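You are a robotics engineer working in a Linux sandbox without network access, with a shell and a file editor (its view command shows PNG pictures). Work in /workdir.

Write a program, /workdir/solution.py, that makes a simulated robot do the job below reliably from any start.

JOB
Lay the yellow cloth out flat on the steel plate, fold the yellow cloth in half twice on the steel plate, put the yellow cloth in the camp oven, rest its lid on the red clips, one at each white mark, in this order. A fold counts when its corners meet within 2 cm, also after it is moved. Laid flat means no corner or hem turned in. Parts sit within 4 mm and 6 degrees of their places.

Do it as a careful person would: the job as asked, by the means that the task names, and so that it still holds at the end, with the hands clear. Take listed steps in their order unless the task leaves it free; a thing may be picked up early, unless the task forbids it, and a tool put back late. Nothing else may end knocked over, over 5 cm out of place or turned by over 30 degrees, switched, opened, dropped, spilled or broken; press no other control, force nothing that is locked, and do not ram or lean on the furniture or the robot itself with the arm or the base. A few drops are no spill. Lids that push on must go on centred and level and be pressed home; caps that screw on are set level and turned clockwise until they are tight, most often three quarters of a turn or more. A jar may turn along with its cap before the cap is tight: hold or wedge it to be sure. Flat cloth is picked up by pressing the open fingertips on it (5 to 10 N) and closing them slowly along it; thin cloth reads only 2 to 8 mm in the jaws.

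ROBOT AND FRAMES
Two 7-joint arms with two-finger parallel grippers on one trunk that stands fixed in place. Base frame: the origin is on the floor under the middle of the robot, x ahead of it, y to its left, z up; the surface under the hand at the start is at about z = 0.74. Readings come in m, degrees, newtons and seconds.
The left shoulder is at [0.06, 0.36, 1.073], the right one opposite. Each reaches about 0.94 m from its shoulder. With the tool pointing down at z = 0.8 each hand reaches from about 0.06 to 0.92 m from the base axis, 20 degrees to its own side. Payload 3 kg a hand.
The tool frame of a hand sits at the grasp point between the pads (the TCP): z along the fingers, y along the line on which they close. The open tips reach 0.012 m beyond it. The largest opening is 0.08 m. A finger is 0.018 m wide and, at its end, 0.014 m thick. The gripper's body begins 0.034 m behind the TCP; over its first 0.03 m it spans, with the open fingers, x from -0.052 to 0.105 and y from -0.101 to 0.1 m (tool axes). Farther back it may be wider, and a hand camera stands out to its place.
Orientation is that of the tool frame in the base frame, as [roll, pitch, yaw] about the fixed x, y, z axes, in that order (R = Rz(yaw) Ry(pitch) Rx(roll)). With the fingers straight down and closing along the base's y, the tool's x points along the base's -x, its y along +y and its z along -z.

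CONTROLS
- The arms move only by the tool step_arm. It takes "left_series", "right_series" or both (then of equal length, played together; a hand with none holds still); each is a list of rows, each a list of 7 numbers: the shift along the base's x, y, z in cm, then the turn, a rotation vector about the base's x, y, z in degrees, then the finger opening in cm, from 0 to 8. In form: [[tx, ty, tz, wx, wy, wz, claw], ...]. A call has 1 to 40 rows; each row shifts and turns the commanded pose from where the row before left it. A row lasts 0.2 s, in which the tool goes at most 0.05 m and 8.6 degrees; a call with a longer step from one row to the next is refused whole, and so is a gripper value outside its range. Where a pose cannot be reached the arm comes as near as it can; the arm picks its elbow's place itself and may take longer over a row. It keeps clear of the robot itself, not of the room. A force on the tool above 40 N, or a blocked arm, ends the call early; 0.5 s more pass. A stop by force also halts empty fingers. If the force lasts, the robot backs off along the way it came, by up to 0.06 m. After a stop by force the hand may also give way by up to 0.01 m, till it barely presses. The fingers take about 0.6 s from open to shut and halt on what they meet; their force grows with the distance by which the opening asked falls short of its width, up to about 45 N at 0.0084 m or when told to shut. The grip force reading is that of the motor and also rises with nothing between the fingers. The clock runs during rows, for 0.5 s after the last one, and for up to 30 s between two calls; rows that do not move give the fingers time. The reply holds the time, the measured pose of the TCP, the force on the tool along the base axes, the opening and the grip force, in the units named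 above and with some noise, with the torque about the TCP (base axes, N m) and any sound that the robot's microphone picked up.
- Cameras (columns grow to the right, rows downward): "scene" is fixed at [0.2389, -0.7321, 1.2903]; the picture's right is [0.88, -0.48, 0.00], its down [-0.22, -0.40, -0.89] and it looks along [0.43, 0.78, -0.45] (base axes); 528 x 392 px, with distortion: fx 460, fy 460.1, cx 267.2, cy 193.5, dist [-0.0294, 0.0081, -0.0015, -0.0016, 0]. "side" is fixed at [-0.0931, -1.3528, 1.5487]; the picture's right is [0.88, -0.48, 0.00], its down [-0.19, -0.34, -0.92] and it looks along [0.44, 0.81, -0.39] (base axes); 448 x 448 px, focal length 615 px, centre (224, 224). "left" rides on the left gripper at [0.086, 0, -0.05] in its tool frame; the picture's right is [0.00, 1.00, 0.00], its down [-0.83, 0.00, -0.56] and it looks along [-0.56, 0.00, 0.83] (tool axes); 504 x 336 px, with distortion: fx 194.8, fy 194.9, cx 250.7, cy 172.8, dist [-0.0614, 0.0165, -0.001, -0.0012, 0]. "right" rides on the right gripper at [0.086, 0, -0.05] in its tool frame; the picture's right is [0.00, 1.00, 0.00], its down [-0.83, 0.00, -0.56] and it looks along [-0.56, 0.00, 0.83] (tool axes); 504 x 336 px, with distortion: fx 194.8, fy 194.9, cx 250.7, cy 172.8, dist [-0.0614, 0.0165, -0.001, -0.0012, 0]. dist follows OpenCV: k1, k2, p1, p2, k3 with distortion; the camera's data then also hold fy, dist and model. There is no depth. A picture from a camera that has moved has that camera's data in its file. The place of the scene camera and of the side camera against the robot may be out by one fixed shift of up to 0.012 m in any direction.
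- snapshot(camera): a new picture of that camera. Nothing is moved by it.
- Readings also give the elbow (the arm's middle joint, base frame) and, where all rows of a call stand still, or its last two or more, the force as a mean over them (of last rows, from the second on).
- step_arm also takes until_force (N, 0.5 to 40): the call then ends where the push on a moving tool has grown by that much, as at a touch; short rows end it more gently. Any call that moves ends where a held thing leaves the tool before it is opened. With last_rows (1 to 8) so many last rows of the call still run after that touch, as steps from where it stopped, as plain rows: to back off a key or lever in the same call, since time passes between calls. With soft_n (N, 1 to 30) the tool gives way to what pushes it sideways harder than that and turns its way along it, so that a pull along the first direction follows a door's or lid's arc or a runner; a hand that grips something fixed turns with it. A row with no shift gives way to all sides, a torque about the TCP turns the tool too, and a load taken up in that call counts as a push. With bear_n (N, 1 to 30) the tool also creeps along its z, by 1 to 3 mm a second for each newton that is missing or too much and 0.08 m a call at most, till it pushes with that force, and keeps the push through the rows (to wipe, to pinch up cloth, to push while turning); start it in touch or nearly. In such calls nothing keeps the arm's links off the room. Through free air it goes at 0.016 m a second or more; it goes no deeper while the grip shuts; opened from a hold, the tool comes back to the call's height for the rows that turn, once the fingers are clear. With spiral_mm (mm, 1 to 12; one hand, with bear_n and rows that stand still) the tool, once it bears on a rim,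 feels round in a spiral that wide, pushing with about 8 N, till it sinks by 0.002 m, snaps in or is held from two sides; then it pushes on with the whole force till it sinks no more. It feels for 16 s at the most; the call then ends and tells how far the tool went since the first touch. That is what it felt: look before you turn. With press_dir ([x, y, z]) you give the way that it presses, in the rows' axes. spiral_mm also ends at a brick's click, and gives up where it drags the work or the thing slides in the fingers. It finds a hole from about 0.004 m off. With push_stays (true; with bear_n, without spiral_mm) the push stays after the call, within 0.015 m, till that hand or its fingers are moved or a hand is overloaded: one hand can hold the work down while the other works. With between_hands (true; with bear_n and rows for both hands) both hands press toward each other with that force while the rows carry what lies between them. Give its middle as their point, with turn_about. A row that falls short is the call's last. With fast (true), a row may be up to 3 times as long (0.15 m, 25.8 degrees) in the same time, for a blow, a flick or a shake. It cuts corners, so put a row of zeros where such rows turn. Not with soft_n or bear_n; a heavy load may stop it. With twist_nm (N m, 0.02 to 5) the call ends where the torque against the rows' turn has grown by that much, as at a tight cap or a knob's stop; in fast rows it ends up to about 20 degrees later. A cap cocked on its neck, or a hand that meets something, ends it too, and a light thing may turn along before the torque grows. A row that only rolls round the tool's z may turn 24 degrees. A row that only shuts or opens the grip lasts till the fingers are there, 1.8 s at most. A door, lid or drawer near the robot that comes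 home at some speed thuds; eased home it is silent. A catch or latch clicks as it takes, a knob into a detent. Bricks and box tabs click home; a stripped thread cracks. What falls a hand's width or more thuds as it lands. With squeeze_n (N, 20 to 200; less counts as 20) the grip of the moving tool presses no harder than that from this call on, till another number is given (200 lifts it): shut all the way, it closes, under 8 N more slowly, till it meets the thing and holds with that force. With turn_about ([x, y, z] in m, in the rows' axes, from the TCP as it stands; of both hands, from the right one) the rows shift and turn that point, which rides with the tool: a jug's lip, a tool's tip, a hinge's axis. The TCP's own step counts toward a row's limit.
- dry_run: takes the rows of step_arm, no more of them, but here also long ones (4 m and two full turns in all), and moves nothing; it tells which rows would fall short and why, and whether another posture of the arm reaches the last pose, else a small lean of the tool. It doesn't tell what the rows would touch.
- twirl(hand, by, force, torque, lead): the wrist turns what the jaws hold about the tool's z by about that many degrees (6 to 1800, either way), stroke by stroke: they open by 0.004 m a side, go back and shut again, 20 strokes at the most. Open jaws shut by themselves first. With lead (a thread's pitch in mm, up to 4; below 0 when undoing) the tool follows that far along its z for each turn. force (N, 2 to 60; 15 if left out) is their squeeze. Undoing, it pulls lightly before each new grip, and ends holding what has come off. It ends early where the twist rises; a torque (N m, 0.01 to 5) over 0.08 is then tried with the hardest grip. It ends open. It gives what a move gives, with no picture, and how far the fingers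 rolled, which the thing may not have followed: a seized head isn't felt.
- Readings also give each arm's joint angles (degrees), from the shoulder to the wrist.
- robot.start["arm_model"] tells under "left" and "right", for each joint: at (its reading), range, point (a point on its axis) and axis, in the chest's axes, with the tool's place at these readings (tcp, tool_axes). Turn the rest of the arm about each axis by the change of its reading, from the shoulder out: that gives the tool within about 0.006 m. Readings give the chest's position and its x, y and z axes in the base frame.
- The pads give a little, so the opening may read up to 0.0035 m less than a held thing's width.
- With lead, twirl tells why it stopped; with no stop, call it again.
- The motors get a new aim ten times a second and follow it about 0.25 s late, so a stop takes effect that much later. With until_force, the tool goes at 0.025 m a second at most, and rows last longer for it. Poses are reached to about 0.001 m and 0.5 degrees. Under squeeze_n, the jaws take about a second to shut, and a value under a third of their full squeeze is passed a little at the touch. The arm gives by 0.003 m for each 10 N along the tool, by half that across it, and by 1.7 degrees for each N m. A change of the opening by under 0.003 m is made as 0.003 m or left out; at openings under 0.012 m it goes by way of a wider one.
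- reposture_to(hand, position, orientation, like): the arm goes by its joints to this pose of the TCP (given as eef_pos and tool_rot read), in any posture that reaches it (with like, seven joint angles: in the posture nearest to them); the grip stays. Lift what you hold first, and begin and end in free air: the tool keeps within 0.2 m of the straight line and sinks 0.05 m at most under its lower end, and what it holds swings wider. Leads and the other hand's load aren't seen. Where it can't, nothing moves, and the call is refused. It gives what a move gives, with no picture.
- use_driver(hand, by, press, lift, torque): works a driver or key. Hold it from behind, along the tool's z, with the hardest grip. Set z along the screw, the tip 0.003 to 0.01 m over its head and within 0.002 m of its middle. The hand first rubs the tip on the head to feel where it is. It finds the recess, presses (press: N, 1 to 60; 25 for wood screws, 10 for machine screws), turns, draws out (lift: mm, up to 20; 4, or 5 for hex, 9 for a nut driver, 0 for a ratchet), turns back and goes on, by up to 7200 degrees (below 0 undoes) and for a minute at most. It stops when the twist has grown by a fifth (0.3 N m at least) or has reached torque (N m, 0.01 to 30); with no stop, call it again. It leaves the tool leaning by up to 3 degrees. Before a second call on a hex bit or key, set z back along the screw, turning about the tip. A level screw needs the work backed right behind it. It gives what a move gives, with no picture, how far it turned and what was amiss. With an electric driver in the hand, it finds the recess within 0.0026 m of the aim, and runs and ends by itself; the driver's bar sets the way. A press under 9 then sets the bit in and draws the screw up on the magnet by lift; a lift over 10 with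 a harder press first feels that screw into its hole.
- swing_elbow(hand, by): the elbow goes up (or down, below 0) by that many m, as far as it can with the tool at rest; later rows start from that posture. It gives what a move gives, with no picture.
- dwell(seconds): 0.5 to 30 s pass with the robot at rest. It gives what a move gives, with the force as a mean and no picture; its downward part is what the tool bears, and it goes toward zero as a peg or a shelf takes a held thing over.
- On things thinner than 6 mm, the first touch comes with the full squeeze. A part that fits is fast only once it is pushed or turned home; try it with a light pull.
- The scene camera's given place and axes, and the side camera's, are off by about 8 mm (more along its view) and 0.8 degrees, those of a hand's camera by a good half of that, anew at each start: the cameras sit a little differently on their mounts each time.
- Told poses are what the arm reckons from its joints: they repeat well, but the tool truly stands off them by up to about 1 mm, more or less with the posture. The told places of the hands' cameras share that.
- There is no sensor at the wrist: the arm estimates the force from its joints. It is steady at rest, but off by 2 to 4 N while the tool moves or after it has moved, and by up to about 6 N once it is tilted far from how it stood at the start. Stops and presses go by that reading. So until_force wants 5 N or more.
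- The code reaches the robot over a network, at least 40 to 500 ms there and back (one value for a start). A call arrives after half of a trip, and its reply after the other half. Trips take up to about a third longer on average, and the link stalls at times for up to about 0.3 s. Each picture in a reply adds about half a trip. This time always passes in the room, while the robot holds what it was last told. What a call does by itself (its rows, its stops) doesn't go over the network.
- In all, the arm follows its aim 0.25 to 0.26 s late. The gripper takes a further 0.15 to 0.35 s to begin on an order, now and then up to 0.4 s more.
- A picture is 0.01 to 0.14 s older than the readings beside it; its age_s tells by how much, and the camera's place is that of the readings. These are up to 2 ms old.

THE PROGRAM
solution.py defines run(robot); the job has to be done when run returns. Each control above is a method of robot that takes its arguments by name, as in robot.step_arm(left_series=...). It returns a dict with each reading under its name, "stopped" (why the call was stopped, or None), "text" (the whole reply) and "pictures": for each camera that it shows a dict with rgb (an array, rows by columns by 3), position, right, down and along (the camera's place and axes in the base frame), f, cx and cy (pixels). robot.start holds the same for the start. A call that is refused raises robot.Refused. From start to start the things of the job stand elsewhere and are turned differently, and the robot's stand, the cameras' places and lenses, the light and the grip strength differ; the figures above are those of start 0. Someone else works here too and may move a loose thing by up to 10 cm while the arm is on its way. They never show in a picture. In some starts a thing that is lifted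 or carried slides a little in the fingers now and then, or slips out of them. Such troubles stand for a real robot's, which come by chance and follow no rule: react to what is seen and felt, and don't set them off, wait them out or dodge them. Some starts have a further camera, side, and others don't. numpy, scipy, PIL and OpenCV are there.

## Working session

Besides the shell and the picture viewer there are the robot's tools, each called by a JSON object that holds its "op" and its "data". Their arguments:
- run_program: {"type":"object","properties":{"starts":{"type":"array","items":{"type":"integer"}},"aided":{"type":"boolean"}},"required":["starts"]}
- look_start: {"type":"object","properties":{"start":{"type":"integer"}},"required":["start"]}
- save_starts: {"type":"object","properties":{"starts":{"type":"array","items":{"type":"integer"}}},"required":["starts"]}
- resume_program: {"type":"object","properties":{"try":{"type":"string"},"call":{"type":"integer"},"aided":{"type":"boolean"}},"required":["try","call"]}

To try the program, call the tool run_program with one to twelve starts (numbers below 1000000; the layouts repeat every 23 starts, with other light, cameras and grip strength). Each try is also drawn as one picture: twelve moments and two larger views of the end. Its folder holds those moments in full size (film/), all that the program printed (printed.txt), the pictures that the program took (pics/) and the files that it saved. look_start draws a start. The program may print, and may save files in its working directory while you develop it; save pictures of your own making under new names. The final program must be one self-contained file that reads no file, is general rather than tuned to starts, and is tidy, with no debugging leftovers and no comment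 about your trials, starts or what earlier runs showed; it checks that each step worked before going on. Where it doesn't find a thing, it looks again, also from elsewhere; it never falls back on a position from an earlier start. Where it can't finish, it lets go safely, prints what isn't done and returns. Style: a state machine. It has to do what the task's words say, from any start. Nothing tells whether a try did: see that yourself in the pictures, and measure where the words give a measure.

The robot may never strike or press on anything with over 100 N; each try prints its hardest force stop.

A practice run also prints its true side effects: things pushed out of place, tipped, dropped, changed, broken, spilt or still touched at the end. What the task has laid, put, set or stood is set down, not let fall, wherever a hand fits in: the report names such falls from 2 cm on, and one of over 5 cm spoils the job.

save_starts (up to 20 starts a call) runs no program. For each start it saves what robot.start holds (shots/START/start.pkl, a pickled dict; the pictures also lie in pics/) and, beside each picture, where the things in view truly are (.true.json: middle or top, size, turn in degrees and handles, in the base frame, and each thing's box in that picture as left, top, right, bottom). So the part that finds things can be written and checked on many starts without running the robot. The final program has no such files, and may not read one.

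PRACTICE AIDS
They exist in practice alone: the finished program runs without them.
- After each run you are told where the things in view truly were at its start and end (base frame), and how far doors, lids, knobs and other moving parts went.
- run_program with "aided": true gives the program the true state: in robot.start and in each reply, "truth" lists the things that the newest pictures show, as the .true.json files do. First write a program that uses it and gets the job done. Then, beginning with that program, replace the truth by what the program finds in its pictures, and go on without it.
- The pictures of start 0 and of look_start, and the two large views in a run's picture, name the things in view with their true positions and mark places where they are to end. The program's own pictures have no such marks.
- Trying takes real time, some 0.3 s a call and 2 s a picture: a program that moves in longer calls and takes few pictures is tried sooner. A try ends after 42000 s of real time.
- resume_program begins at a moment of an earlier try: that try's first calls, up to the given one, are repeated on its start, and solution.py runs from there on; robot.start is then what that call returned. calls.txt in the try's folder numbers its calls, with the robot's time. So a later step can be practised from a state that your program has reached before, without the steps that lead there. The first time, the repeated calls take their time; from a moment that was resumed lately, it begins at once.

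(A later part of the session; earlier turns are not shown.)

```bash
cd /workdir/dev; ls; wc -l src/*; cat mk.sh; cat exp45.py; cat queue.txt
```

```text
arch.py
base0.py
base1.py
callat.py
cam0.py
clipt.py
ctx.sh
e1.py
e2.py
e3.py
e4.py
e5.py
e6.py
e7.py
e8.py
ed.py
errs.sh
exp1.py
exp10.py
exp11.py
exp12.py
exp13.py
exp14.py
exp15.py
exp16.py
exp17.py
exp18.py
exp19.py
exp2.py
exp20.py
exp21.py
exp22.py
exp23.py
exp24.py
exp25.py
exp26.py
exp27.py
exp28.py
exp29.py
exp3.py
exp30.py
exp31.py
exp32.py
exp33.py
exp34.py
exp35.py
exp36.py
exp37.py
exp38.py
exp39.py
exp4.py
exp40.py
exp41.py
exp42.py
exp43.py
exp44.py
exp45.py
exp46.py
exp5.py
exp6.py
exp7.py
exp8.py
exp9.py
f1.py
f2.py
final.py
folds.py
hp.py
hq.py
hv.py
ik.py
lib.py
m023.pkl
mk.sh
mont.py
moved.py
out.sh
pics3.py
queue.txt
res.sh
ridge.py
seq.py
shows.py
side.py
slips.py
src
src_old1
src_old2
src_old3
src_old4
src_old5
src_old6
strip.py
t_cal.py
t_cor.py
t_grip.py
t_lid.py
t_lid2.py
t_oven.py
t_plough.py
t_rake.py
t_str.py
tail0.py
top.py
undefined.py
vars39.py
zoom.py
   105 src/10_base.py
   119 src/20_view.py
   108 src/30_plate.py
   231 src/40_cloth.py
   210 src/50_oven.py
   190 src/60_arms.py
   375 src/70_laundry.py
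   197 src/75_fitter.py
   207 src/77_gleaner.py
   550 src/80_job.py
  2292 total
#!/bin/bash
cd /workdir/dev; cat src/*.py "$@" > ../solution.py; python3 -m py_compile ../solution.py && rm -rf ../__pycache__
def run(robot):
    V=pop(); job=restore(robot,V['run']); job.done=4; VAR.update(V); arms=job.arms; z=job.plate.z; drops=list(V.get('drops',[]))
    job.see_oven(); job.oven_start=job.oven
    view=job.fitter.look_down('right',np.array([0.6,-0.22]),z+0.2,opening=8); job.gleaner.rail=fit_line(np.array([c.place for c in job.spot_rail([view])]))
    state=job.check_clips; prev=None
    try:
        for _ in range(V.get('n',90)):
            job.visits[state.__name__]+=1; TAG[0]=state.__name__
            try:
                if state==job.set_clip and prev==job.take_clip and drops:
                    r,a,lean=drops.pop(0); prev=None; OUT.append('| D%d,%d'%(r,a))
                    arms.carry('right',Pose(at(ring(job.oven.centre,r/1000,a),z+RIM_TOP+0.045),tool(180,lean))); arms.work(('right',),[4,4,4]); raise Slipped('drop')
                prev=state; state=state()
            except Trouble as t: LOGFAIL(state); print(t); state=job.recovery(state)
            if not state or state.__name__ in V.get('stop',('fetch_lid',)) or arms.knocks>2: break
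        OUT.append(clipstate(job))
    except Exception: log(traceback.format_exc()); OUT.append('CRASH')
    log('OUT',*OUT); print(*OUT)
```

```bash
cd /workdir/dev; cat src/77_gleaner.py; cat src/80_job.py
```

```text
# ---------------------------------------------------------------- getting a fallen clip back

BENCH_YAW = 135                 # of the right hand when it sets a loose clip down on the plate
SPAN = 4.2                      # the opening with which it goes for one


def filled(x, y, z):
    """Points throughout a block and its mirror image in y."""
    points = box_corners(*(np.linspace(low, high, int((high - low) / 0.008) + 2) for low, high in (x, y, z)))
    return np.vstack([points, points * (1, -1, 1)])


def hand_points(opening):
    """Fingertips, knuckles, body, back box, camera and camera stalk of a hand, in its tool frame."""
    pad = opening / 200
    return np.vstack([filled(*block) for block in (
        ((-0.009, 0.009), (pad, pad + 0.014), (-0.01, TIP)), ((-0.011, 0.011), (pad + 0.004, pad + 0.026), (-0.034, -0.015)),
        ((-0.019, 0.019), (0.0, 0.094), (-0.1, -0.034)), ((-0.052, -0.02), (0.0, 0.015), (-0.08, -0.04)),
        ((0.072, 0.105), (0.0, 0.015), (-0.065, -0.035)), ((0.02, 0.072), (0.0, 0.006), (-0.11, -0.075)))])


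class Gleaner:
    """How the right hand finds a loose clip, brings it to a free place on the plate, the bench, and stands it up."""

    def __init__(self, fitter, plate):
        self.arms, self.fitter, self.plate, self.z = fitter.arms, fitter, plate, plate.z
        self.oven = self.rail = None    # the rail as its middle and its direction
        self.taken = np.ones(5, bool)   # which of the oven's marks have a clip
        self.view = None                # in which the loose clip was found

    @property
    def bench(self):
        def cost(place):
            return 10 * max(0.0, RIM + 0.15 - length(place - self.oven.centre)) + length(place - SHOULDER['right'])

        return min((self.plate.point(u, v) for u, v in product(np.arange(-0.14, 0.1, 0.01), np.arange(-0.12, 0.12, 0.01))), key=cost)

    def beside_rail(self, points):
        """How far points lie to the side of the clips' rail; far, if they are beyond its ends."""
        middle, along = self.rail
        return np.where(np.abs((points - middle) @ along) < 0.132, np.abs((points - middle) @ (-along[1], along[0])), 1.0)

    def floor(self, points):
        """The height at which a clip lies at these points."""
        inside = np.linalg.norm(points - self.oven.centre, axis=-1) < RIM
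        return self.z + np.maximum(OVEN_FLOOR * inside, BOARD_TOP * (self.beside_rail(points) < 0.022))

    def relief(self, points):
        """The height that a hand has to keep above at these points."""
        x, y = np.moveaxis(points - self.oven.centre, -1, 0)
        out, angle = np.hypot(x, y) - RIM, np.degrees(np.arctan2(y, x)) - self.oven.yaw
        at_clip = (np.abs(wrap(angle, 72)) < 6) & self.taken[np.int32(np.round(angle / 72)) % 5]
        parts = (RIM_TOP * (np.abs(out) < 0.0037), (RIM_TOP + CLIP_BACK) * ((np.abs(out) < 0.008) & at_clip),
                 LUG_TOP * ((out > 0) & (out < 0.022) & (np.abs(wrap(angle - 90, 180)) < 16)),
                 RAIL_TOP * (self.beside_rail(points) < 0.0045))
        return np.maximum(self.floor(points), self.z + np.max(parts, 0))

    def loose(self, view):
        """The clips in a view that are neither at a mark nor on the rail, each with the height of what it is on."""
        camera, level, found = view.place, self.z + 0.035, []
        for clip in find_clips(view, camera[:2], 0.3, level):
            on_rim, in_oven, on_rail, on_table = (
                camera[:2] + (clip.place - camera[:2]) * (camera[2] - self.z - height) / (camera[2] - level)
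                for height in (RIM_TOP - 0.002, OVEN_FLOOR + 0.009, RAIL_TOP - 0.002, 0.009))
            out = length(on_rim - self.oven.centre) - RIM
            if abs(out) < 0.007 and clip.size.prod() > 1.4 * CLIP.prod():
                if abs(wrap(heading(on_rim - self.oven.centre) - self.oven.yaw, 72)) > 9:
                    found.append((Clip(on_rim, clip.yaw, clip.size), self.z + RIM_TOP))
            elif out < 0 or self.beside_rail(on_rail) > 0.0055:
                place = in_oven if out < 0 else on_table
                found.append((Clip(place, clip.yaw, clip.size), float(self.floor(place))))
        return [(clip, floor) for clip, floor in found
                if length(clip.place - SHOULDER['right']) < 0.92 and self.plate.local(clip.place)[0] > self.plate.brink]

    def find(self, last):
        """A loose clip and the height of what it is on, looked for where it was last and then all round the oven."""
        centre = self.oven.centre
        for place in (last, centre, *ring(centre, RIM + 0.04, np.array([180, 120, -120, 60, -60])), self.bench):
            for clip, _ in self.loose(self.fitter.look_down('right', place, self.z + RIM_TOP + 0.2, opening=8)):
                spoke = clip.place - centre
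                above = clip.place + 0.03 * np.sign(length(spoke) - RIM) * unit(heading(spoke))
                self.view = self.fitter.look_down('right', above, self.z + RIM_TOP + 0.14, opening=8)
                for near, floor in self.loose(self.view):
                    if length(near.place - clip.place) < 0.025:
                        return near, floor
        raise Unseen('no loose clip is in sight')

    def on_bench(self, clip):
        return length(clip.place - self.bench) < 0.03 and abs(wrap(clip.yaw - BENCH_YAW, 90)) < 15

    def room(self, around, opening):
        """A test of whether the right hand, so far open, gets to a pose near this place without touching anything."""
        ticks, hand = np.arange(-170, 171) * 0.0015, hand_points(opening)
        relief = self.relief(around + np.dstack(np.meshgrid(ticks, ticks, indexing='ij')))
        middle = 65 + heading(around - SHOULDER['right'])

        def test(pose):
            points = pose.place + hand @ pose.axes.T
            cells = np.int32(np.round((points[:, :2] - around) / 0.0015)) + 170
            yaw = attitude('right', pose.axes)[2]
            return ((points[:, 2] > relief[cells[:, 0], cells[:, 1]] + 0.001).all()
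                    and reach_left('right', pose.place, pose.axes) > 0.003 and abs(yaw - middle) < 162 and yaw < 240)

        return test

    def grip(self, clip, floor):
        """The best pose in which the hand has room to take a clip, and its lean; None if there is none."""
        def cost(choice):
            yaw, lean, roll, short = choice
            return abs(wrap(yaw - clip.yaw, 90)) / 60 + abs(lean) / 200 + abs(roll) / 30 + abs(short) * 80

        has_room = self.room(clip.place, SPAN)
        for yaw, lean, roll, short in sorted(product(range(0, 360, 10), range(-40, 21, 5), (-10, 0, 10), np.arange(-2, 3) * 0.004), key=cost):
            axes = tipped(yaw + 90, roll) @ tool(yaw, lean)
            pose = Pose(at(clip.place + short * unit(yaw), floor + 0.0075) - TIP * axes[:, 2], axes)
            if has_room(pose):
                return pose, lean
        return None

    def furrow(self, clip, side, finger, tilt, gap):
        """A curve along which the side of one finger pushes a clip away from the oven's wall: the poses, each with the clip's place.

        The other finger stays outside the wall. The hand is tilted outward and the fingertip keeps this gap from the wall.
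        """
        centre, bend = self.oven.centre, 0.045
        start = heading(clip.place - centre) + side * np.interp(length(clip.place - centre), (0.1, 0.112), (25, 8))
        for outward in start + side * np.arange(-15, 80, 9):
            pushed = clip.place + bend * (unit(outward) - unit(start))
            behind = pushed - 0.019 * unit(outward + 90 * side)
            spoke = heading(behind - centre)
            axes = tipped(spoke + wrap(outward - spoke) / 2, tilt) @ tool(outward + 90 * finger)
            tip = box_corners((-0.009, 0.009), (0.04 * finger, 0.054 * finger), (TIP,)) @ axes.T
            place = at(behind - tip[:, :2].mean(0), self.z + OVEN_FLOOR + 0.003 - tip[:, 2].min())
            excess = np.linalg.norm((place + tip)[:, :2] - centre, axis=1).max() + gap - RIM + WALL / 2
            yield Pose(place - at(max(0.0, excess) * unit(spoke), 0), axes, 8), pushed

    def rake(self, clip, side):
        """Get a clip away from the oven's wall, along the furrow that takes it farthest; toward this side, if that is as good."""
        arms, has_room, options = self.arms, self.room(clip.place, 8), []
        for choice in product((side, -side), (1, -1), (38, 35, 41), (0.0025, 0.005, 0.009)):
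            poses, radius = [], RIM
            for pose, pushed in self.furrow(clip, *choice):
                on_cloth = self.view.sample(at(pushed[None], self.z + OVEN_FLOOR + 0.005))[0, WARM] > 0.3 and len(poses) > 4
                if radius < 0.084 or on_cloth or not has_room(pose):
                    break
                poses.append(pose)
                radius = length(pushed - self.oven.centre)
            if len(poses) > 3:
                options.append((max(radius, 0.086) + 2 * choice[3] + 0.006 * (choice[0] != side), choice, poses))
        if not options:
            raise Trouble('the hand has no room beside the loose clip')
        _, choice, (first, *poses) = min(options, key=lambda option: option[0])
        LOGRAKE(choice, len(poses))
        arms.fly('right', Pose(first.place + 0.1 * UP, first.axes, 8))
        arms.arrive({'right': Pose(first.place + 0.024 * UP, first.axes)}, within=0.001, step=0.02)
        with suppress(Unreachable):
            arms.move({'right': Pose(arms.tcp('right') - 0.034 * UP)}, step=0.003, until_force=6)
            high = arms.tcp('right')[2] + 0.004 - first.place[2]
            LOGRAKE('high', round(1000 * high))
            if high < 0.007:
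                arms.move({'right': Pose(first.place + high * UP)})
                arms.move(*[{'right': Pose(pose.place + high * UP, pose.axes)} for pose in poses], step=0.004, turn=3, until_force=12)
        arms.rise(('right',), self.z + RIM_TOP + 0.05)

    def take(self, pose):
        arms = self.arms
        arms.fly('right', Pose(at(pose.place, self.z + 0.17), pose.axes, SPAN))
        arms.arrive({'right': Pose(pose.place + 0.022 * UP, pose.axes)}, within=0.001, step=0.02)
        if arms.move({'right': Pose(arms.tcp('right') - 0.022 * UP)}, step=0.003, until_force=7):
            arms.move({'right': Pose(arms.tcp('right') + 0.002 * UP)})
        arms.work(('right',), [3, 2.2, 1.4, 0, 0])
        if not self.has_clip():
            raise Slipped('the loose clip is not in the fingers')

    def has_clip(self):
        return self.arms.holds('right') and self.arms.width('right') > 0.009

    def set_down(self, lean):
        """Set the held clip down on the bench, with the hand at this lean."""
        arms, axes = self.arms, tool(BENCH_YAW, lean)

        def tips(height):
            return Pose(at(self.bench, self.z + height) - TIP * axes[:, 2], axes)

        arms.carry('right', tips(0.035 if length(arms.tcp('right')[:2] - self.bench) < 0.04 else RIM_TOP + 0.04))
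        arms.move({'right': tips(0.024)}, step=0.02)
        arms.move({'right': tips(0.003)}, step=0.002, until_force=6)
        arms.work(('right',), [2, 2.6, 3.2, SPAN])
        arms.rise(('right',), self.z + 0.06)

    def attitude(self, place):
        """A clip on the bench from above and from two sides: the clip, and its axes across and toward its open side."""
        toward, z = BENCH_YAW - 180, self.z + 0.01 + CLOSE_UP
        views = [self.fitter.look_down('right', place + shift, z, toward, 8)
                 for shift in (-0.07 * unit(toward), 0.08 * unit(toward + 90), 0)]
        seen = find_clips(views[-1], place, 0.04, self.z + 0.015)
        if not seen:
            raise Slipped('the clip is not on the plate')
        return seen[0], *clip_attitude(views, seen[0], self.z)

    def turn_over(self, clip, way):
        """Turn a clip on the bench over, so that its side which faces this way goes down."""
        axes = tool(way, 22)
        self.take(Pose(at(clip.place, self.z + 0.0065) - TIP * axes[:, 2], axes))
        self.set_down(-46)


# ---------------------------------------------------------------- the job

# Poses (x, y, z, yaw, lean) from which each hand looks over the table, with its camera turned to several sides
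SURVEY = {'left': [(0.66, 0.40, 1.00, 0, -10), (0.70, 0.12, 0.96, 0, -20), (0.72, 0.10, 0.92, -90, 0), (0.74, 0.24, 0.97, -179, -20)],
          'right': [(0.66, -0.22, 1.00, 0, -10), (0.68, 0.03, 0.96, 0, -10), (0.70, 0.05, 0.92, 90, 0), (0.66, -0.02, 0.97, 179, -25)]}
# Places (u, v) beside the plate over which a hand searches its own half of the table
VANTAGES = ((0.08, 0.35), (-0.05, 0.47), (0.12, 0.15), (-0.08, 0.2), (0.0, 0.0))
HANDY = 0.755                   # the oven's distance from the right shoulder at which all of its rim is in easy reach
FLAT_HOME = (-0.012, 0.03)      # the flat cloth's place on the plate
IRON_HOME = (-0.052, 0.055)     # and where the left hand reaches all of its corners
TURNTABLE = (-0.04, 0.045)      # and where it can be turned right round
STEPS = ('lay the cloth out flat', 'fold it once', 'fold it again', 'put it in the oven', 'set the clips', 'rest the lid on them')
# How often a state may be entered, if not the usual number of times
USUAL_LIMIT = 10
LIMITS = dict(survey=3, find_things=6, inspect=90, spread=50, smooth=30, hang=15, check_corners=20, iron=15,
              offer_end=20, offer=20, check_clips=50, take_clip=14, set_clip=25, check_clip=25, find_clip=30, stand_clip=50)
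MOST_KNOCKS = 6                 # unforeseen stops by force after which the job is given up


class Job:
    """The state machine. Each state is a method that does one thing and returns the next state."""

    def __init__(self, robot):
        self.arms = Arms(robot)
        self.troubles = (Trouble, robot.Refused, ValueError, IndexError, cv2.error)    # the last three from unreadable pictures
        self.plate = self.laundry = self.fitter = self.gleaner = self.views = None
        self.done = 0               # how many of the STEPS
        self.visits = Counter()
        self.cloth = self.box = self.cloth_place = self.depth = self.offered = None
        self.last_lay = None        # how the cloth came to lie: 'drawn', 'out', 'smoothed', 'curled' or 'folded'
        self.misses = self.slides = self.draws = self.fumbles = 0
        self.raised, self.ironed = [], np.zeros(4)
        self.quarters = None        # by how many right angles the flat cloth is turned before it is folded
        self.oven = self.oven_start = self.clips_place = self.lid_place = None
        self.grip = self.mark = self.seat = None
        self.stray = None           # where a clip that is on neither rail nor rim was last

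    def run(self):
        state = self.survey
        while state and self.visits[state.__name__] < LIMITS.get(state.__name__, USUAL_LIMIT) and self.arms.knocks < MOST_KNOCKS:
            self.visits[state.__name__] += 1
            try:
                TAG[0] = state.__name__
                state = state()
            except self.troubles as trouble:
< truncated lines 253-431 >
..., cloth = self.laundry, self.cloth
        stuck = not self.slides and (self.last_lay == 'smoothed' or self.draws >= 2)

        def askew(grips):
            return wrap(self.plate.yaw - 15 - grips.yaw)

        def worth(grips):
            return (grips.worth + 0.12 * grips.whole + 0.085 * (stuck and 50 < abs(askew(grips)) < 130)
                    + 0.03 * laundry.can_take(grips) - (0.0006 if self.slides else 0.00025) * abs(askew(grips)))

        grips = max((grips for grips in cloth.hem_grips() if self.slides < 4 or laundry.can_take(grips)), key=worth, default=None)
        if grips is None:
            return self.hang
        if not laundry.can_take(grips):
            way = laundry.way_to_take(cloth, grips) if abs(askew(grips)) < 65 else None
            shift, turn = way or (self.plate.point(*TURNTABLE) - cloth.centre, askew(grips))
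            self.slides += 1
            OUT.append('s%.0f' % turn)
            laundry.slide(cloth.centre, cloth.centre + shift, turn)
            return self.inspect
        last, self.last_lay, self.slides = self.last_lay, None, 0
        self.ironed, self.quarters = np.zeros(4), None
        spacing = laundry.take_hem(grips)
        if last not in ('smoothed', 'curled') and spacing > (0.125 if last == 'drawn' else 0.155):
            laundry.lay_out(spacing, grips.overhang(spacing))
            self.last_lay, self.draws = 'out', 0
        else:
            laundry.draw_over_edge(spacing, grips.overhang(spacing))
            self.last_lay, self.draws = 'drawn', self.draws + 1
        OUT.append(self.last_lay[0] + '%.0f' % (1000 * spacing))
        return self.inspect

    def smooth(self):
        """Slide the cloth to its place on the plate; going away from the robot, this also turns out what is tucked under."""
        plate, box = self.plate, self.box
        u = max(FLAT_HOME[0], plate.local(box.centre)[0] + 0.045) if self.last_lay == 'out' else FLAT_HOME[0]
        goal, turn = plate.point(u, FLAT_HOME[1]), wrap(plate.yaw - box.yaw, 90)
        lead = 0.025 * unit(heading(goal - box.centre))
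        self.last_lay = 'smoothed'
        OUT.append('sm')
        self.laundry.slide(box.centre + lead, goal + spin(UP, turn)[:2, :2] @ lead, turn)
        return self.inspect

    def check_corners(self):
        """The cloth is flat if no corner stands up or is turned in."""
        heights, gaps = self.laundry.corner_heights(self.box), self.box.corner_gaps
        LOGEARS(self, heights, gaps)
        self.raised = [k for k in range(4) if (heights[k] > 0.009 or gaps[k] > 0.007) and not self.ironed[k]
                       or heights[k] > 0.014 and self.ironed[k] < 2]
        if self.raised:
            return self.iron
        if heights.max() > 0.016 or gaps.max() > 0.0095:
            self.last_lay = 'curled'
            return self.spread

        def harm(quarters):
            return np.maximum(np.roll(heights, quarters) - 0.005, 0) @ (1, 0, 1, 1) + 0.0015 * (quarters != 0)

        self.quarters = min((0, -1, 1, 2), key=harm) if self.quarters is None else 0
        if self.quarters:
            return self.turn_square
        self.done = 1
        return self.fold_once

    def turn_square(self):
        """Turn a corner that keeps curling up to the near left, from where it ends beneath all other layers."""
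        OUT.append('Q%d' % self.quarters)
        self.ironed = np.roll(self.ironed, self.quarters)
        self.laundry.slide(self.box.centre, self.plate.point(*FLAT_HOME), wrap(self.plate.yaw - self.box.yaw + 90 * self.quarters))
        return self.inspect

    def iron(self):
        box = self.box
        if any(length(box.corner(k) - SHOULDER['left']) > 0.86 for k in self.raised):
            goal = self.plate.point(*IRON_HOME)
            self.laundry.slide(box.centre, goal, 0)
            box.centre = goal
        for k in self.raised:
            self.ironed[k] += 1
            self.laundry.iron(box.corner(k), box.diagonal(k))
        return self.inspect

    def fold_once(self):
        self.last_lay, self.fumbles = 'folded', 0
        self.laundry.fold_square(self.box)
        return self.inspect

    def turn_strip(self):
        """Turn the cloth, folded once, so that one end of this strip points to the robot."""
        OUT.append('t')
        self.laundry.slide(self.box.centre, self.plate.point(TURNTABLE[0], STRIP_LANE), self.plate.yaw - 90 - self.box.yaw)
        return self.inspect

    def draw_in(self):
        """Slide the folded cloth away from the table's edge."""
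        OUT.append('in')
        self.laundry.slide(self.cloth.centre, self.cloth.centre + 0.05 * unit(self.plate.yaw), 0)
        return self.inspect

    def stands_out(self, depth, goal):
        """If the folded cloth, of this depth, stands out so far over the table's edge: how it lies. Else it is slid there."""
        plate, box = self.plate, self.box
        u, v = plate.local(box.centre)
        overhang, turn = plate.brink + depth - u - box.size[0] / 2, box.yaw - plate.yaw
        if abs(overhang - goal) < 0.0035 and abs(turn) < 0.4 / depth and abs(v - STRIP_LANE) < 0.012:
            return overhang, v - np.radians(turn) * (u - plate.brink), turn
        OUT.append('o')
        self.laundry.slide(box.centre, plate.point(u + overhang - goal, STRIP_LANE), -turn)
        self.box = self.laundry.see().box()
        return None

    def offer_end(self):
        self.offered = self.stands_out(CLOTH, STRIP_END)
        return self.fold_again if self.offered else self.offer_end

    def fold_again(self):
        LOGSTRIP(self)
        self.fumbles += 1
        self.laundry.take_end(*self.offered)
        self.laundry.fold_strip(self.offered[1])
        return self.inspect

    def offer(self):
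        self.offered = self.stands_out(self.depth, STACK_END)
        return self.stow if self.offered else self.offer

    def stow(self):
        self.see_oven()
        self.laundry.take_overhang(self.offered[1])
        self.laundry.lay_in(self.oven)
        return self.check_stowed

    def check_stowed(self):
        """The cloth has to lie on the oven's floor as the square that it was; else it is taken out again."""
        view = self.see_oven(back=0)
        self.cloth = Cloth(view, self.oven.centre, 0.16, self.plate, self.plate.z + OVEN_FLOOR + 0.003)
        self.box = box = self.cloth.box()
        LOGBOX(self)
        if box.fits(CLOTH / 2, CLOTH / 2, 0.016, 0.017) and length(box.centre - self.oven.centre) < 0.04:
            self.done = 4
            return self.check_clips
        self.done, self.last_lay, self.cloth_place = 0, None, None
        self.laundry.take_out(self.oven)
        return self.inspect

    # ---- the oven and the clips

    def draw_oven(self):
        """Draw the oven a little toward the right arm, if the far marks are not in easy reach."""
        self.see_oven()
        oven, arm = self.oven, self.oven.centre - SHOULDER['right']
        turn = np.clip(wrap(heading(arm) + 34 - oven.yaw, 72), -20, 0)
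        shift = np.clip(max(length(arm) - HANDY, 0.1 * np.radians(-turn)), 0, max(0.04, length(arm) - HANDY - 0.02))
        self.oven_start = oven
        if shift > 0.008:
            self.fitter.draw_oven(oven, -shift * unit(heading(arm)), turn)
            self.oven = Oven(oven.centre - shift * unit(heading(arm)), oven.yaw + turn)
            self.see_oven()
        return self.inspect if self.done < 4 else self.check_clips

    def check_clips(self):
        """Look which marks still lack a clip, and choose the farthest."""
        view = self.see_oven()
        oven = self.oven
        seen = find_clips(view, oven.centre, RIM + 0.03, self.plate.z + RIM_TOP + CLIP_BACK)
        taken = np.array([any(length(clip.place - place) < 0.02 for clip in seen) for place in ring(oven.centre, RIM, oven.marks)])
        self.gleaner.taken = taken
        if taken.all():
            self.done = 5
            return self.fetch_lid
        self.mark = max(oven.marks[~taken], key=lambda mark: unit(mark)[0])
        if length(oven.centre - SHOULDER['right']) > HANDY + 0.035:
            return self.draw_oven
        return self.take_clip if self.stray is None else self.find_clip

    def take_clip(self):
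        fitter, z = self.fitter, self.plate.z + RAIL_TOP

        def see(hand, place):
            return self.spot_rail([fitter.look_down(hand, place, z + 0.175, opening=8)])

        clip = min(self.search(see, ('right',), self.clips_place), key=lambda clip: clip.place[1])
        return self.lift_clip(clip, z, wrap(clip.yaw + 90, 180))

    def lift_clip(self, clip, seat, toward):
        self.grip = self.fitter.take_clip(self.fitter.see_clip(clip.place, seat + CLIP_BACK, toward), seat, toward)
        self.stray = self.seat = None
        return self.set_clip

    def set_clip(self):
        self.seat = self.fitter.see_mark(self.oven, self.mark)
        self.fitter.set_clip(self.seat, self.plate.z + RIM_TOP, self.fitter.facing(self.oven, self.mark), self.grip)
        return self.check_clip

    def check_clip(self):
        """A clip that is off its mark or askew is set anew."""
        z, toward = self.plate.z + RIM_TOP, self.fitter.facing(self.oven, self.mark)
        clip = self.fitter.see_clip(self.seat, z + CLIP_BACK, toward)
        OUT.append('/%.1f' % (1000 * length(clip.place - self.seat)))
        if length(clip.place - self.seat) > 0.003 or np.abs(clip.size - CLIP).max() > 0.003:
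            return self.lift_clip(clip, z, toward)
        self.stray = None
        return self.check_clips

    def park_clip(self):
        self.gleaner.set_down(-30)
        self.stray = self.gleaner.bench
        return self.check_clips

    def find_clip(self):
        """Look for a loose clip and bring it to the bench."""
        gleaner, last, self.stray = self.gleaner, self.stray, None
        clip, floor = gleaner.find(last)
        LOGSTRAY(self, clip, floor)
        self.stray = clip.place
        if floor == self.plate.z + RIM_TOP:
            return self.lift_clip(clip, floor, self.fitter.facing(self.oven, heading(clip.place - self.oven.centre)))
        if gleaner.on_bench(clip):
            return self.stand_clip
        grip = gleaner.grip(clip, floor)
        if grip:
            gleaner.take(grip[0])
            gleaner.set_down(grip[1])
            self.stray = gleaner.bench
            return self.stand_clip
        if length(clip.place - self.oven.centre) > RIM:
            raise Trouble('the hand has no room at the loose clip')
        OUT.append('rake')
        gleaner.rake(clip, (-1) ** self.visits['find_clip'])
        return self.find_clip

    def stand_clip(self):
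        """Turn the clip on the bench over till it stands on its legs."""
        clip, across, mouth = self.gleaner.attitude(self.stray)
        self.stray = clip.place
        if mouth[2] < -0.5:
            return self.lift_clip(clip, self.plate.z + CLIP_LEG, wrap(clip.yaw + 90, 180))
        if not self.gleaner.on_bench(clip):
            return self.find_clip
        self.gleaner.turn_over(clip, heading(mouth) if mouth[2] < 0.5 else 100 + wrap(heading(across) - 100, 180))
        self.stray = self.gleaner.bench
        return self.stand_clip

    # ---- the lid

    def handover(self):
        """A free place on the plate that both hands reach."""
        def cost(place):
            crowding = max(0.0, RIM + LID + 0.04 - length(place - self.oven.centre))
            return 10 * crowding + 10 * max(0.0, length(place - SHOULDER['right']) - PLUMB_REACH + 0.01) + length(place - self.plate.centre)

        return min((self.plate.point(u, v) for u, v in product(np.arange(-0.15, 0, 0.01), np.arange(-0.03, 0.12, 0.01))), key=cost)

    def fetch_lid(self):
        """Bring the lid within reach of the right hand."""
        fitter, z = self.fitter, self.plate.z

        def see(hand, place):
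            lid = fitter.see_lid(hand, place, z)
            if length(lid.centre - self.oven.centre) < RIM:
                raise Unseen('this is the oven and not its lid')
            return lid

        lid = self.search(see, HANDS, self.lid_place)
        self.lid_place, goal = lid.centre, self.handover()
        if length(lid.centre - SHOULDER['right']) < PLUMB_REACH + 0.005:
            return self.rest_lid
        if length(lid.centre - SHOULDER['left']) > PLUMB_REACH + 0.005:
            way = np.linspace(lid.centre, goal if length(lid.centre - SHOULDER['left']) < 0.92 else SHOULDER['left'], 200)
            self.lid_place = next((place for place in way if length(place - SHOULDER['left']) < PLUMB_REACH - 0.008), goal)
            fitter.draw_lid(lid, self.lid_place)
            return self.fetch_lid
        self.move_lid('left', lid, Lid(goal, self.plate.yaw + 90, z))
        return self.rest_lid

    def move_lid(self, hand, lid, goal):
        try:
            self.fitter.take_lid(hand, lid)
            short = self.fitter.carry_lid(hand, goal)
            OUT.append('dz%.0f' % (1000 * short))
            if abs(short) > 0.0045:
                raise Trouble('the lid does not come down on its seat')
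        finally:
            self.lid_place = self.arms.tcp(hand)[:2]
        self.fitter.leave_lid(hand)

    def rest_lid(self):
        self.see_oven(back=0)
        lid = self.fitter.see_lid('right', self.lid_place, self.plate.z)
        if length(lid.centre - SHOULDER['right']) > PLUMB_REACH + 0.005:
            return self.fetch_lid
        self.move_lid('right', lid, Lid(self.oven.centre, self.oven.yaw, self.plate.z + LID_SEAT))
        return self.check_lid

    def check_lid(self):
        seat = Lid(self.oven.centre, self.oven.yaw, self.plate.z + LID_SEAT)
        lid = self.fitter.see_lid('right', seat.centre, seat.z)
        LOGLID(self, lid, seat)
        if length(lid.centre - seat.centre) > 0.003 or abs(wrap(lid.yaw - seat.yaw, 180)) > 4:
            self.move_lid('right', lid, seat)
            return self.check_lid
        self.done = 6
        return None

    def park_lid(self):
        """Set the lid down on the plate, if a hand holds it."""
        for hand in filter(self.arms.holds, HANDS):
            self.lid_place = self.handover()
            self.fitter.carry_lid(hand, Lid(self.lid_place, self.plate.yaw + 90, self.plate.z))
            self.fitter.leave_lid(hand)

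    def rescue_lid(self):
        """After trouble with the lid: set it down on the plate, wherever it is, and check the clips again."""
        arms, fitter, z = self.arms, self.fitter, self.plate.z
        free = Lid(self.handover(), self.plate.yaw + 90, z)
        self.park_lid()
        arms.work(HANDS, [5, 5])
        arms.rise(HANDS, z + 0.19)
        if self.lid_place is not None and length(self.lid_place - self.oven.centre) < RIM / 2:
            place, self.lid_place = self.lid_place, None
            self.move_lid('right', fitter.see_lid('right', place, z + LID_SEAT + 0.004), free)
        self.done = 4
        return self.check_clips


def run(robot):
    Job(robot).run()
```

```bash
cd /workdir/dev; sed -n 38,222p src/80_job.py
```

```text
    def run(self):
        state = self.survey
        while state and self.visits[state.__name__] < LIMITS.get(state.__name__, USUAL_LIMIT) and self.arms.knocks < MOST_KNOCKS:
            self.visits[state.__name__] += 1
            try:
                TAG[0] = state.__name__
                state = state()
            except self.troubles as trouble:
                LOGFAIL(state)
                print(f'{state.__name__}: {trouble}')
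                state = self.recovery(state)
        self.finish()

    def recovery(self, state):
        """The state from which to go on after trouble in this one."""
        if self.laundry is None:
            return self.survey
        if state == self.find_things:
            return state
        if self.done < 4:
            self.laundry.put_down()
            return self.inspect
        if self.done > 4:
            return self.rescue_lid
        if self.gleaner.has_clip():
            return self.park_clip
        with suppress(Trouble):
            self.arms.work(('right',), [SPAN] * 2)
        if self.stray is None and state in (self.take_clip, self.set_clip, self.check_clip, self.park_clip):
            self.stray = self.arms.tcp('right')[:2]
        return self.check_clip if state == self.set_clip and self.seat is not None else self.check_clips

    def finish(self):
        """Set down whatever is still held, take the hands away and tell how far the job got."""
        if self.laundry:
            with suppress(Trouble):
                if self.done < 4:
                    self.laundry.put_down()
                elif self.done > 4:
                    self.park_lid()
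                elif self.gleaner.has_clip():
                    self.park_clip()
            with suppress(Trouble):
                self.arms.rise(HANDS, self.plate.z + 0.19)
                self.arms.move({hand: self.laundry.aside(hand) for hand in HANDS})
        print('Not done: ' + ', '.join(STEPS[self.done:]) if self.done < len(STEPS) else 'The job is done.')

    # ---- finding things

    def tour(self):
        """Views of the table from both hands."""
        arms, views = self.arms, {hand: [] for hand in HANDS}
        arms.rise(HANDS, SURFACE_Z + 0.15)
        park = {hand: Pose(np.array([0.55, 0.05 + 0.3 * SIDE[hand], 1.0]), tool(0), 8) for hand in HANDS}
        (arms.travel if self.plate else arms.move)(park)
        for hand in HANDS[::-1]:
            for x, y, z, yaw, lean in SURVEY[hand]:
                arms.move({hand: Pose((x, y, z), tool(yaw, lean))}, {hand: Pose()})
                views[hand].append(arms.look(hand))
            arms.move({hand: park[hand]})
        return views

    def search(self, see, hands, last):
        """What see(hand, place) finds at its last known place, or else from one vantage after another."""
        tries = [] if last is None else [(min(hands, key=lambda hand: length(last - SHOULDER[hand])), last)]
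        for hand, place in tries + [(hand, self.plate.point(u, v * SIDE[hand])) for hand in hands for u, v in VANTAGES]:
            other = HANDS[hand == 'left']
            if length(self.arms.tcp(other) - self.laundry.aside(other).place) > 0.03:
                self.arms.rise((other,), self.plate.z + 0.19)
                self.arms.move({other: self.laundry.aside(other)})
            with suppress(Trouble):
                return see(hand, place)
        raise Trouble('it is not to be found')

    def see_oven(self, back=0.055):
        centre, yaw = (self.oven.centre, self.oven.yaw) if self.oven else (None, None)
        self.oven, view = self.search(lambda _, place: self.fitter.see_oven(place, yaw, back), ('right',), centre)
        self.gleaner.oven = self.oven
        return view

    def spot_cloth(self, views):
        sights = []
        for view in views['left'] + views['right']:
            with suppress(Trouble):
                sights.append(Cloth(view, self.plate.point(0.08, 0), 0.62, self.plate))
        if not sights:
            raise Trouble('the cloth is not on the table')
        self.cloth_place = max(sights, key=lambda cloth: (cloth.whole, cloth.area)).centre

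    def spot_rail(self, views):
        """The clips that stand on their rail."""
        clips = max((find_rail_clips(view, self.plate.centre, self.plate.z) for view in views), key=len)
        clips = [clip for clip in clips if length(clip.place - self.oven.centre) > RIM]
        if not clips:
            raise Unseen('no clip is in sight')
        self.clips_place = np.median([clip.place for clip in clips], 0)
        return clips

    def survey(self):
        views = self.tour()
        self.arms.mounts, plate = calibrate(views, find_plate(views['left'] + views['right']))
        plate.brink = find_brink(views['left'] + views['right'], plate)
        self.plate, self.views = plate, views
        self.laundry, self.fitter = Laundry(self.arms, plate), Fitter(self.arms, plate)
        self.gleaner = Gleaner(self.fitter, plate)
        return self.find_things

    def find_things(self):
        views, self.views = self.views or self.tour(), None
        self.spot_cloth(views)
        self.see_oven()
        clips = np.array([clip.place for clip in self.spot_rail(views['right'])])
        self.gleaner.rail = fit_line(clips)
        self.laundry.obstacles = [(self.oven.centre, RIM + 0.025)] + [(place, 0.035) for place in clips]
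        return self.inspect

    # ---- the cloth

    def inspect(self):
        """Look at the cloth and choose what it needs next."""
        plate, laundry = self.plate, self.laundry
        try:
            self.cloth = laundry.see(self.cloth_place)
            if not self.cloth.whole:
                self.cloth = laundry.see(self.cloth.centre)
        except Unseen:
            return self.find_things
        self.box = box = self.cloth.box()
        on_plate = np.abs(plate.local(self.cloth.centre)).max() < plate.half.min() - 0.02
        self.cloth_place = None if on_plate else self.cloth.centre
        LOGBOX(self)
        if self.done >= 2 and self.cloth.overhangs:
            return self.draw_in
        if self.done >= 2 and box.fits(CLOTH / 2 + 0.003, CLOTH / 2 + 0.003, 0.013, 0.013) and box.size.sum() < CLOTH + 0.0115:
            self.done, self.depth = 3, box.size[0]
            return self.draw_oven if self.oven_start is None else self.offer
        if self.done >= 2 and box.size.max() < 0.65 * CLOTH:
            return self.reopen
        lengthwise = int(box.size[0] > box.size[1])
        if self.done in (1, 2) and box.fits(CLOTH, CLOTH / 2, 0.017, np.roll((0.016, 0.01, 0.01, 0.016), -lengthwise)):
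            self.done = 2
            return self.reopen if self.fumbles >= 3 else self.offer_end if lengthwise else self.turn_strip
        self.done, share = 0, self.cloth.area / CLOTH ** 2
        if not on_plate:
            return self.hang
        if self.last_lay != 'curled' and box.fits(CLOTH, CLOTH, 0.0125, 0.025):
            home = length(box.centre - plate.point(*FLAT_HOME)) < 0.02 and abs(wrap(box.yaw - plate.yaw, 90)) < 5
            return self.check_corners if home else self.smooth
        if self.last_lay == 'out' and share > 0.85:
            return self.smooth
        return self.unfold if self.last_lay in ('drawn', 'out') and share < 0.57 else self.spread

    def hang(self):
        """Draw the cloth out by one point."""
        def fit(grip):
            u = self.plate.local(grip[0])[0]
            return length(grip[0] - SHOULDER['left']) < PLUMB_REACH and u > self.plate.brink + 0.03

        grips = sorted(self.cloth.single_grips(), key=fit, reverse=True)
        self.last_lay, self.slides, self.draws, self.misses = None, 0, 0, self.misses + 1
        OUT.append('h')
        self.laundry.hang_by_one(*grips[(self.misses - 1) % len(grips)])
        self.misses, self.cloth_place = 0, None
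        return self.inspect

    def unfold(self):
        """Lift the top layer by its middle, so that a doubled cloth falls open."""
        self.last_lay, self.slides, self.draws = None, 0, 0
        OUT.append('unfold')
        self.laundry.hang_by_one(self.cloth.centre, unit(self.plate.yaw))
        return self.inspect

    def reopen(self):
        """Take a badly folded cloth by its near right corner and draw it out."""
        box = self.box
        self.done, self.last_lay, self.slides, self.draws = 0, 'drawn', 0, 0
        OUT.append('R')
        self.laundry.hang_by_one(box.corner(2) - 0.04 * box.diagonal(2), unit(box.yaw))
        return self.inspect

    def spread(self):
        """Take the best hem with both hands and spread the cloth from it; if need be, first slide that hem toward the robot.

        A flap that runs across the held hem stays as it is, so a whole hem is best; and a
        hem at the side is preferred where the near one has brought no gain.
```

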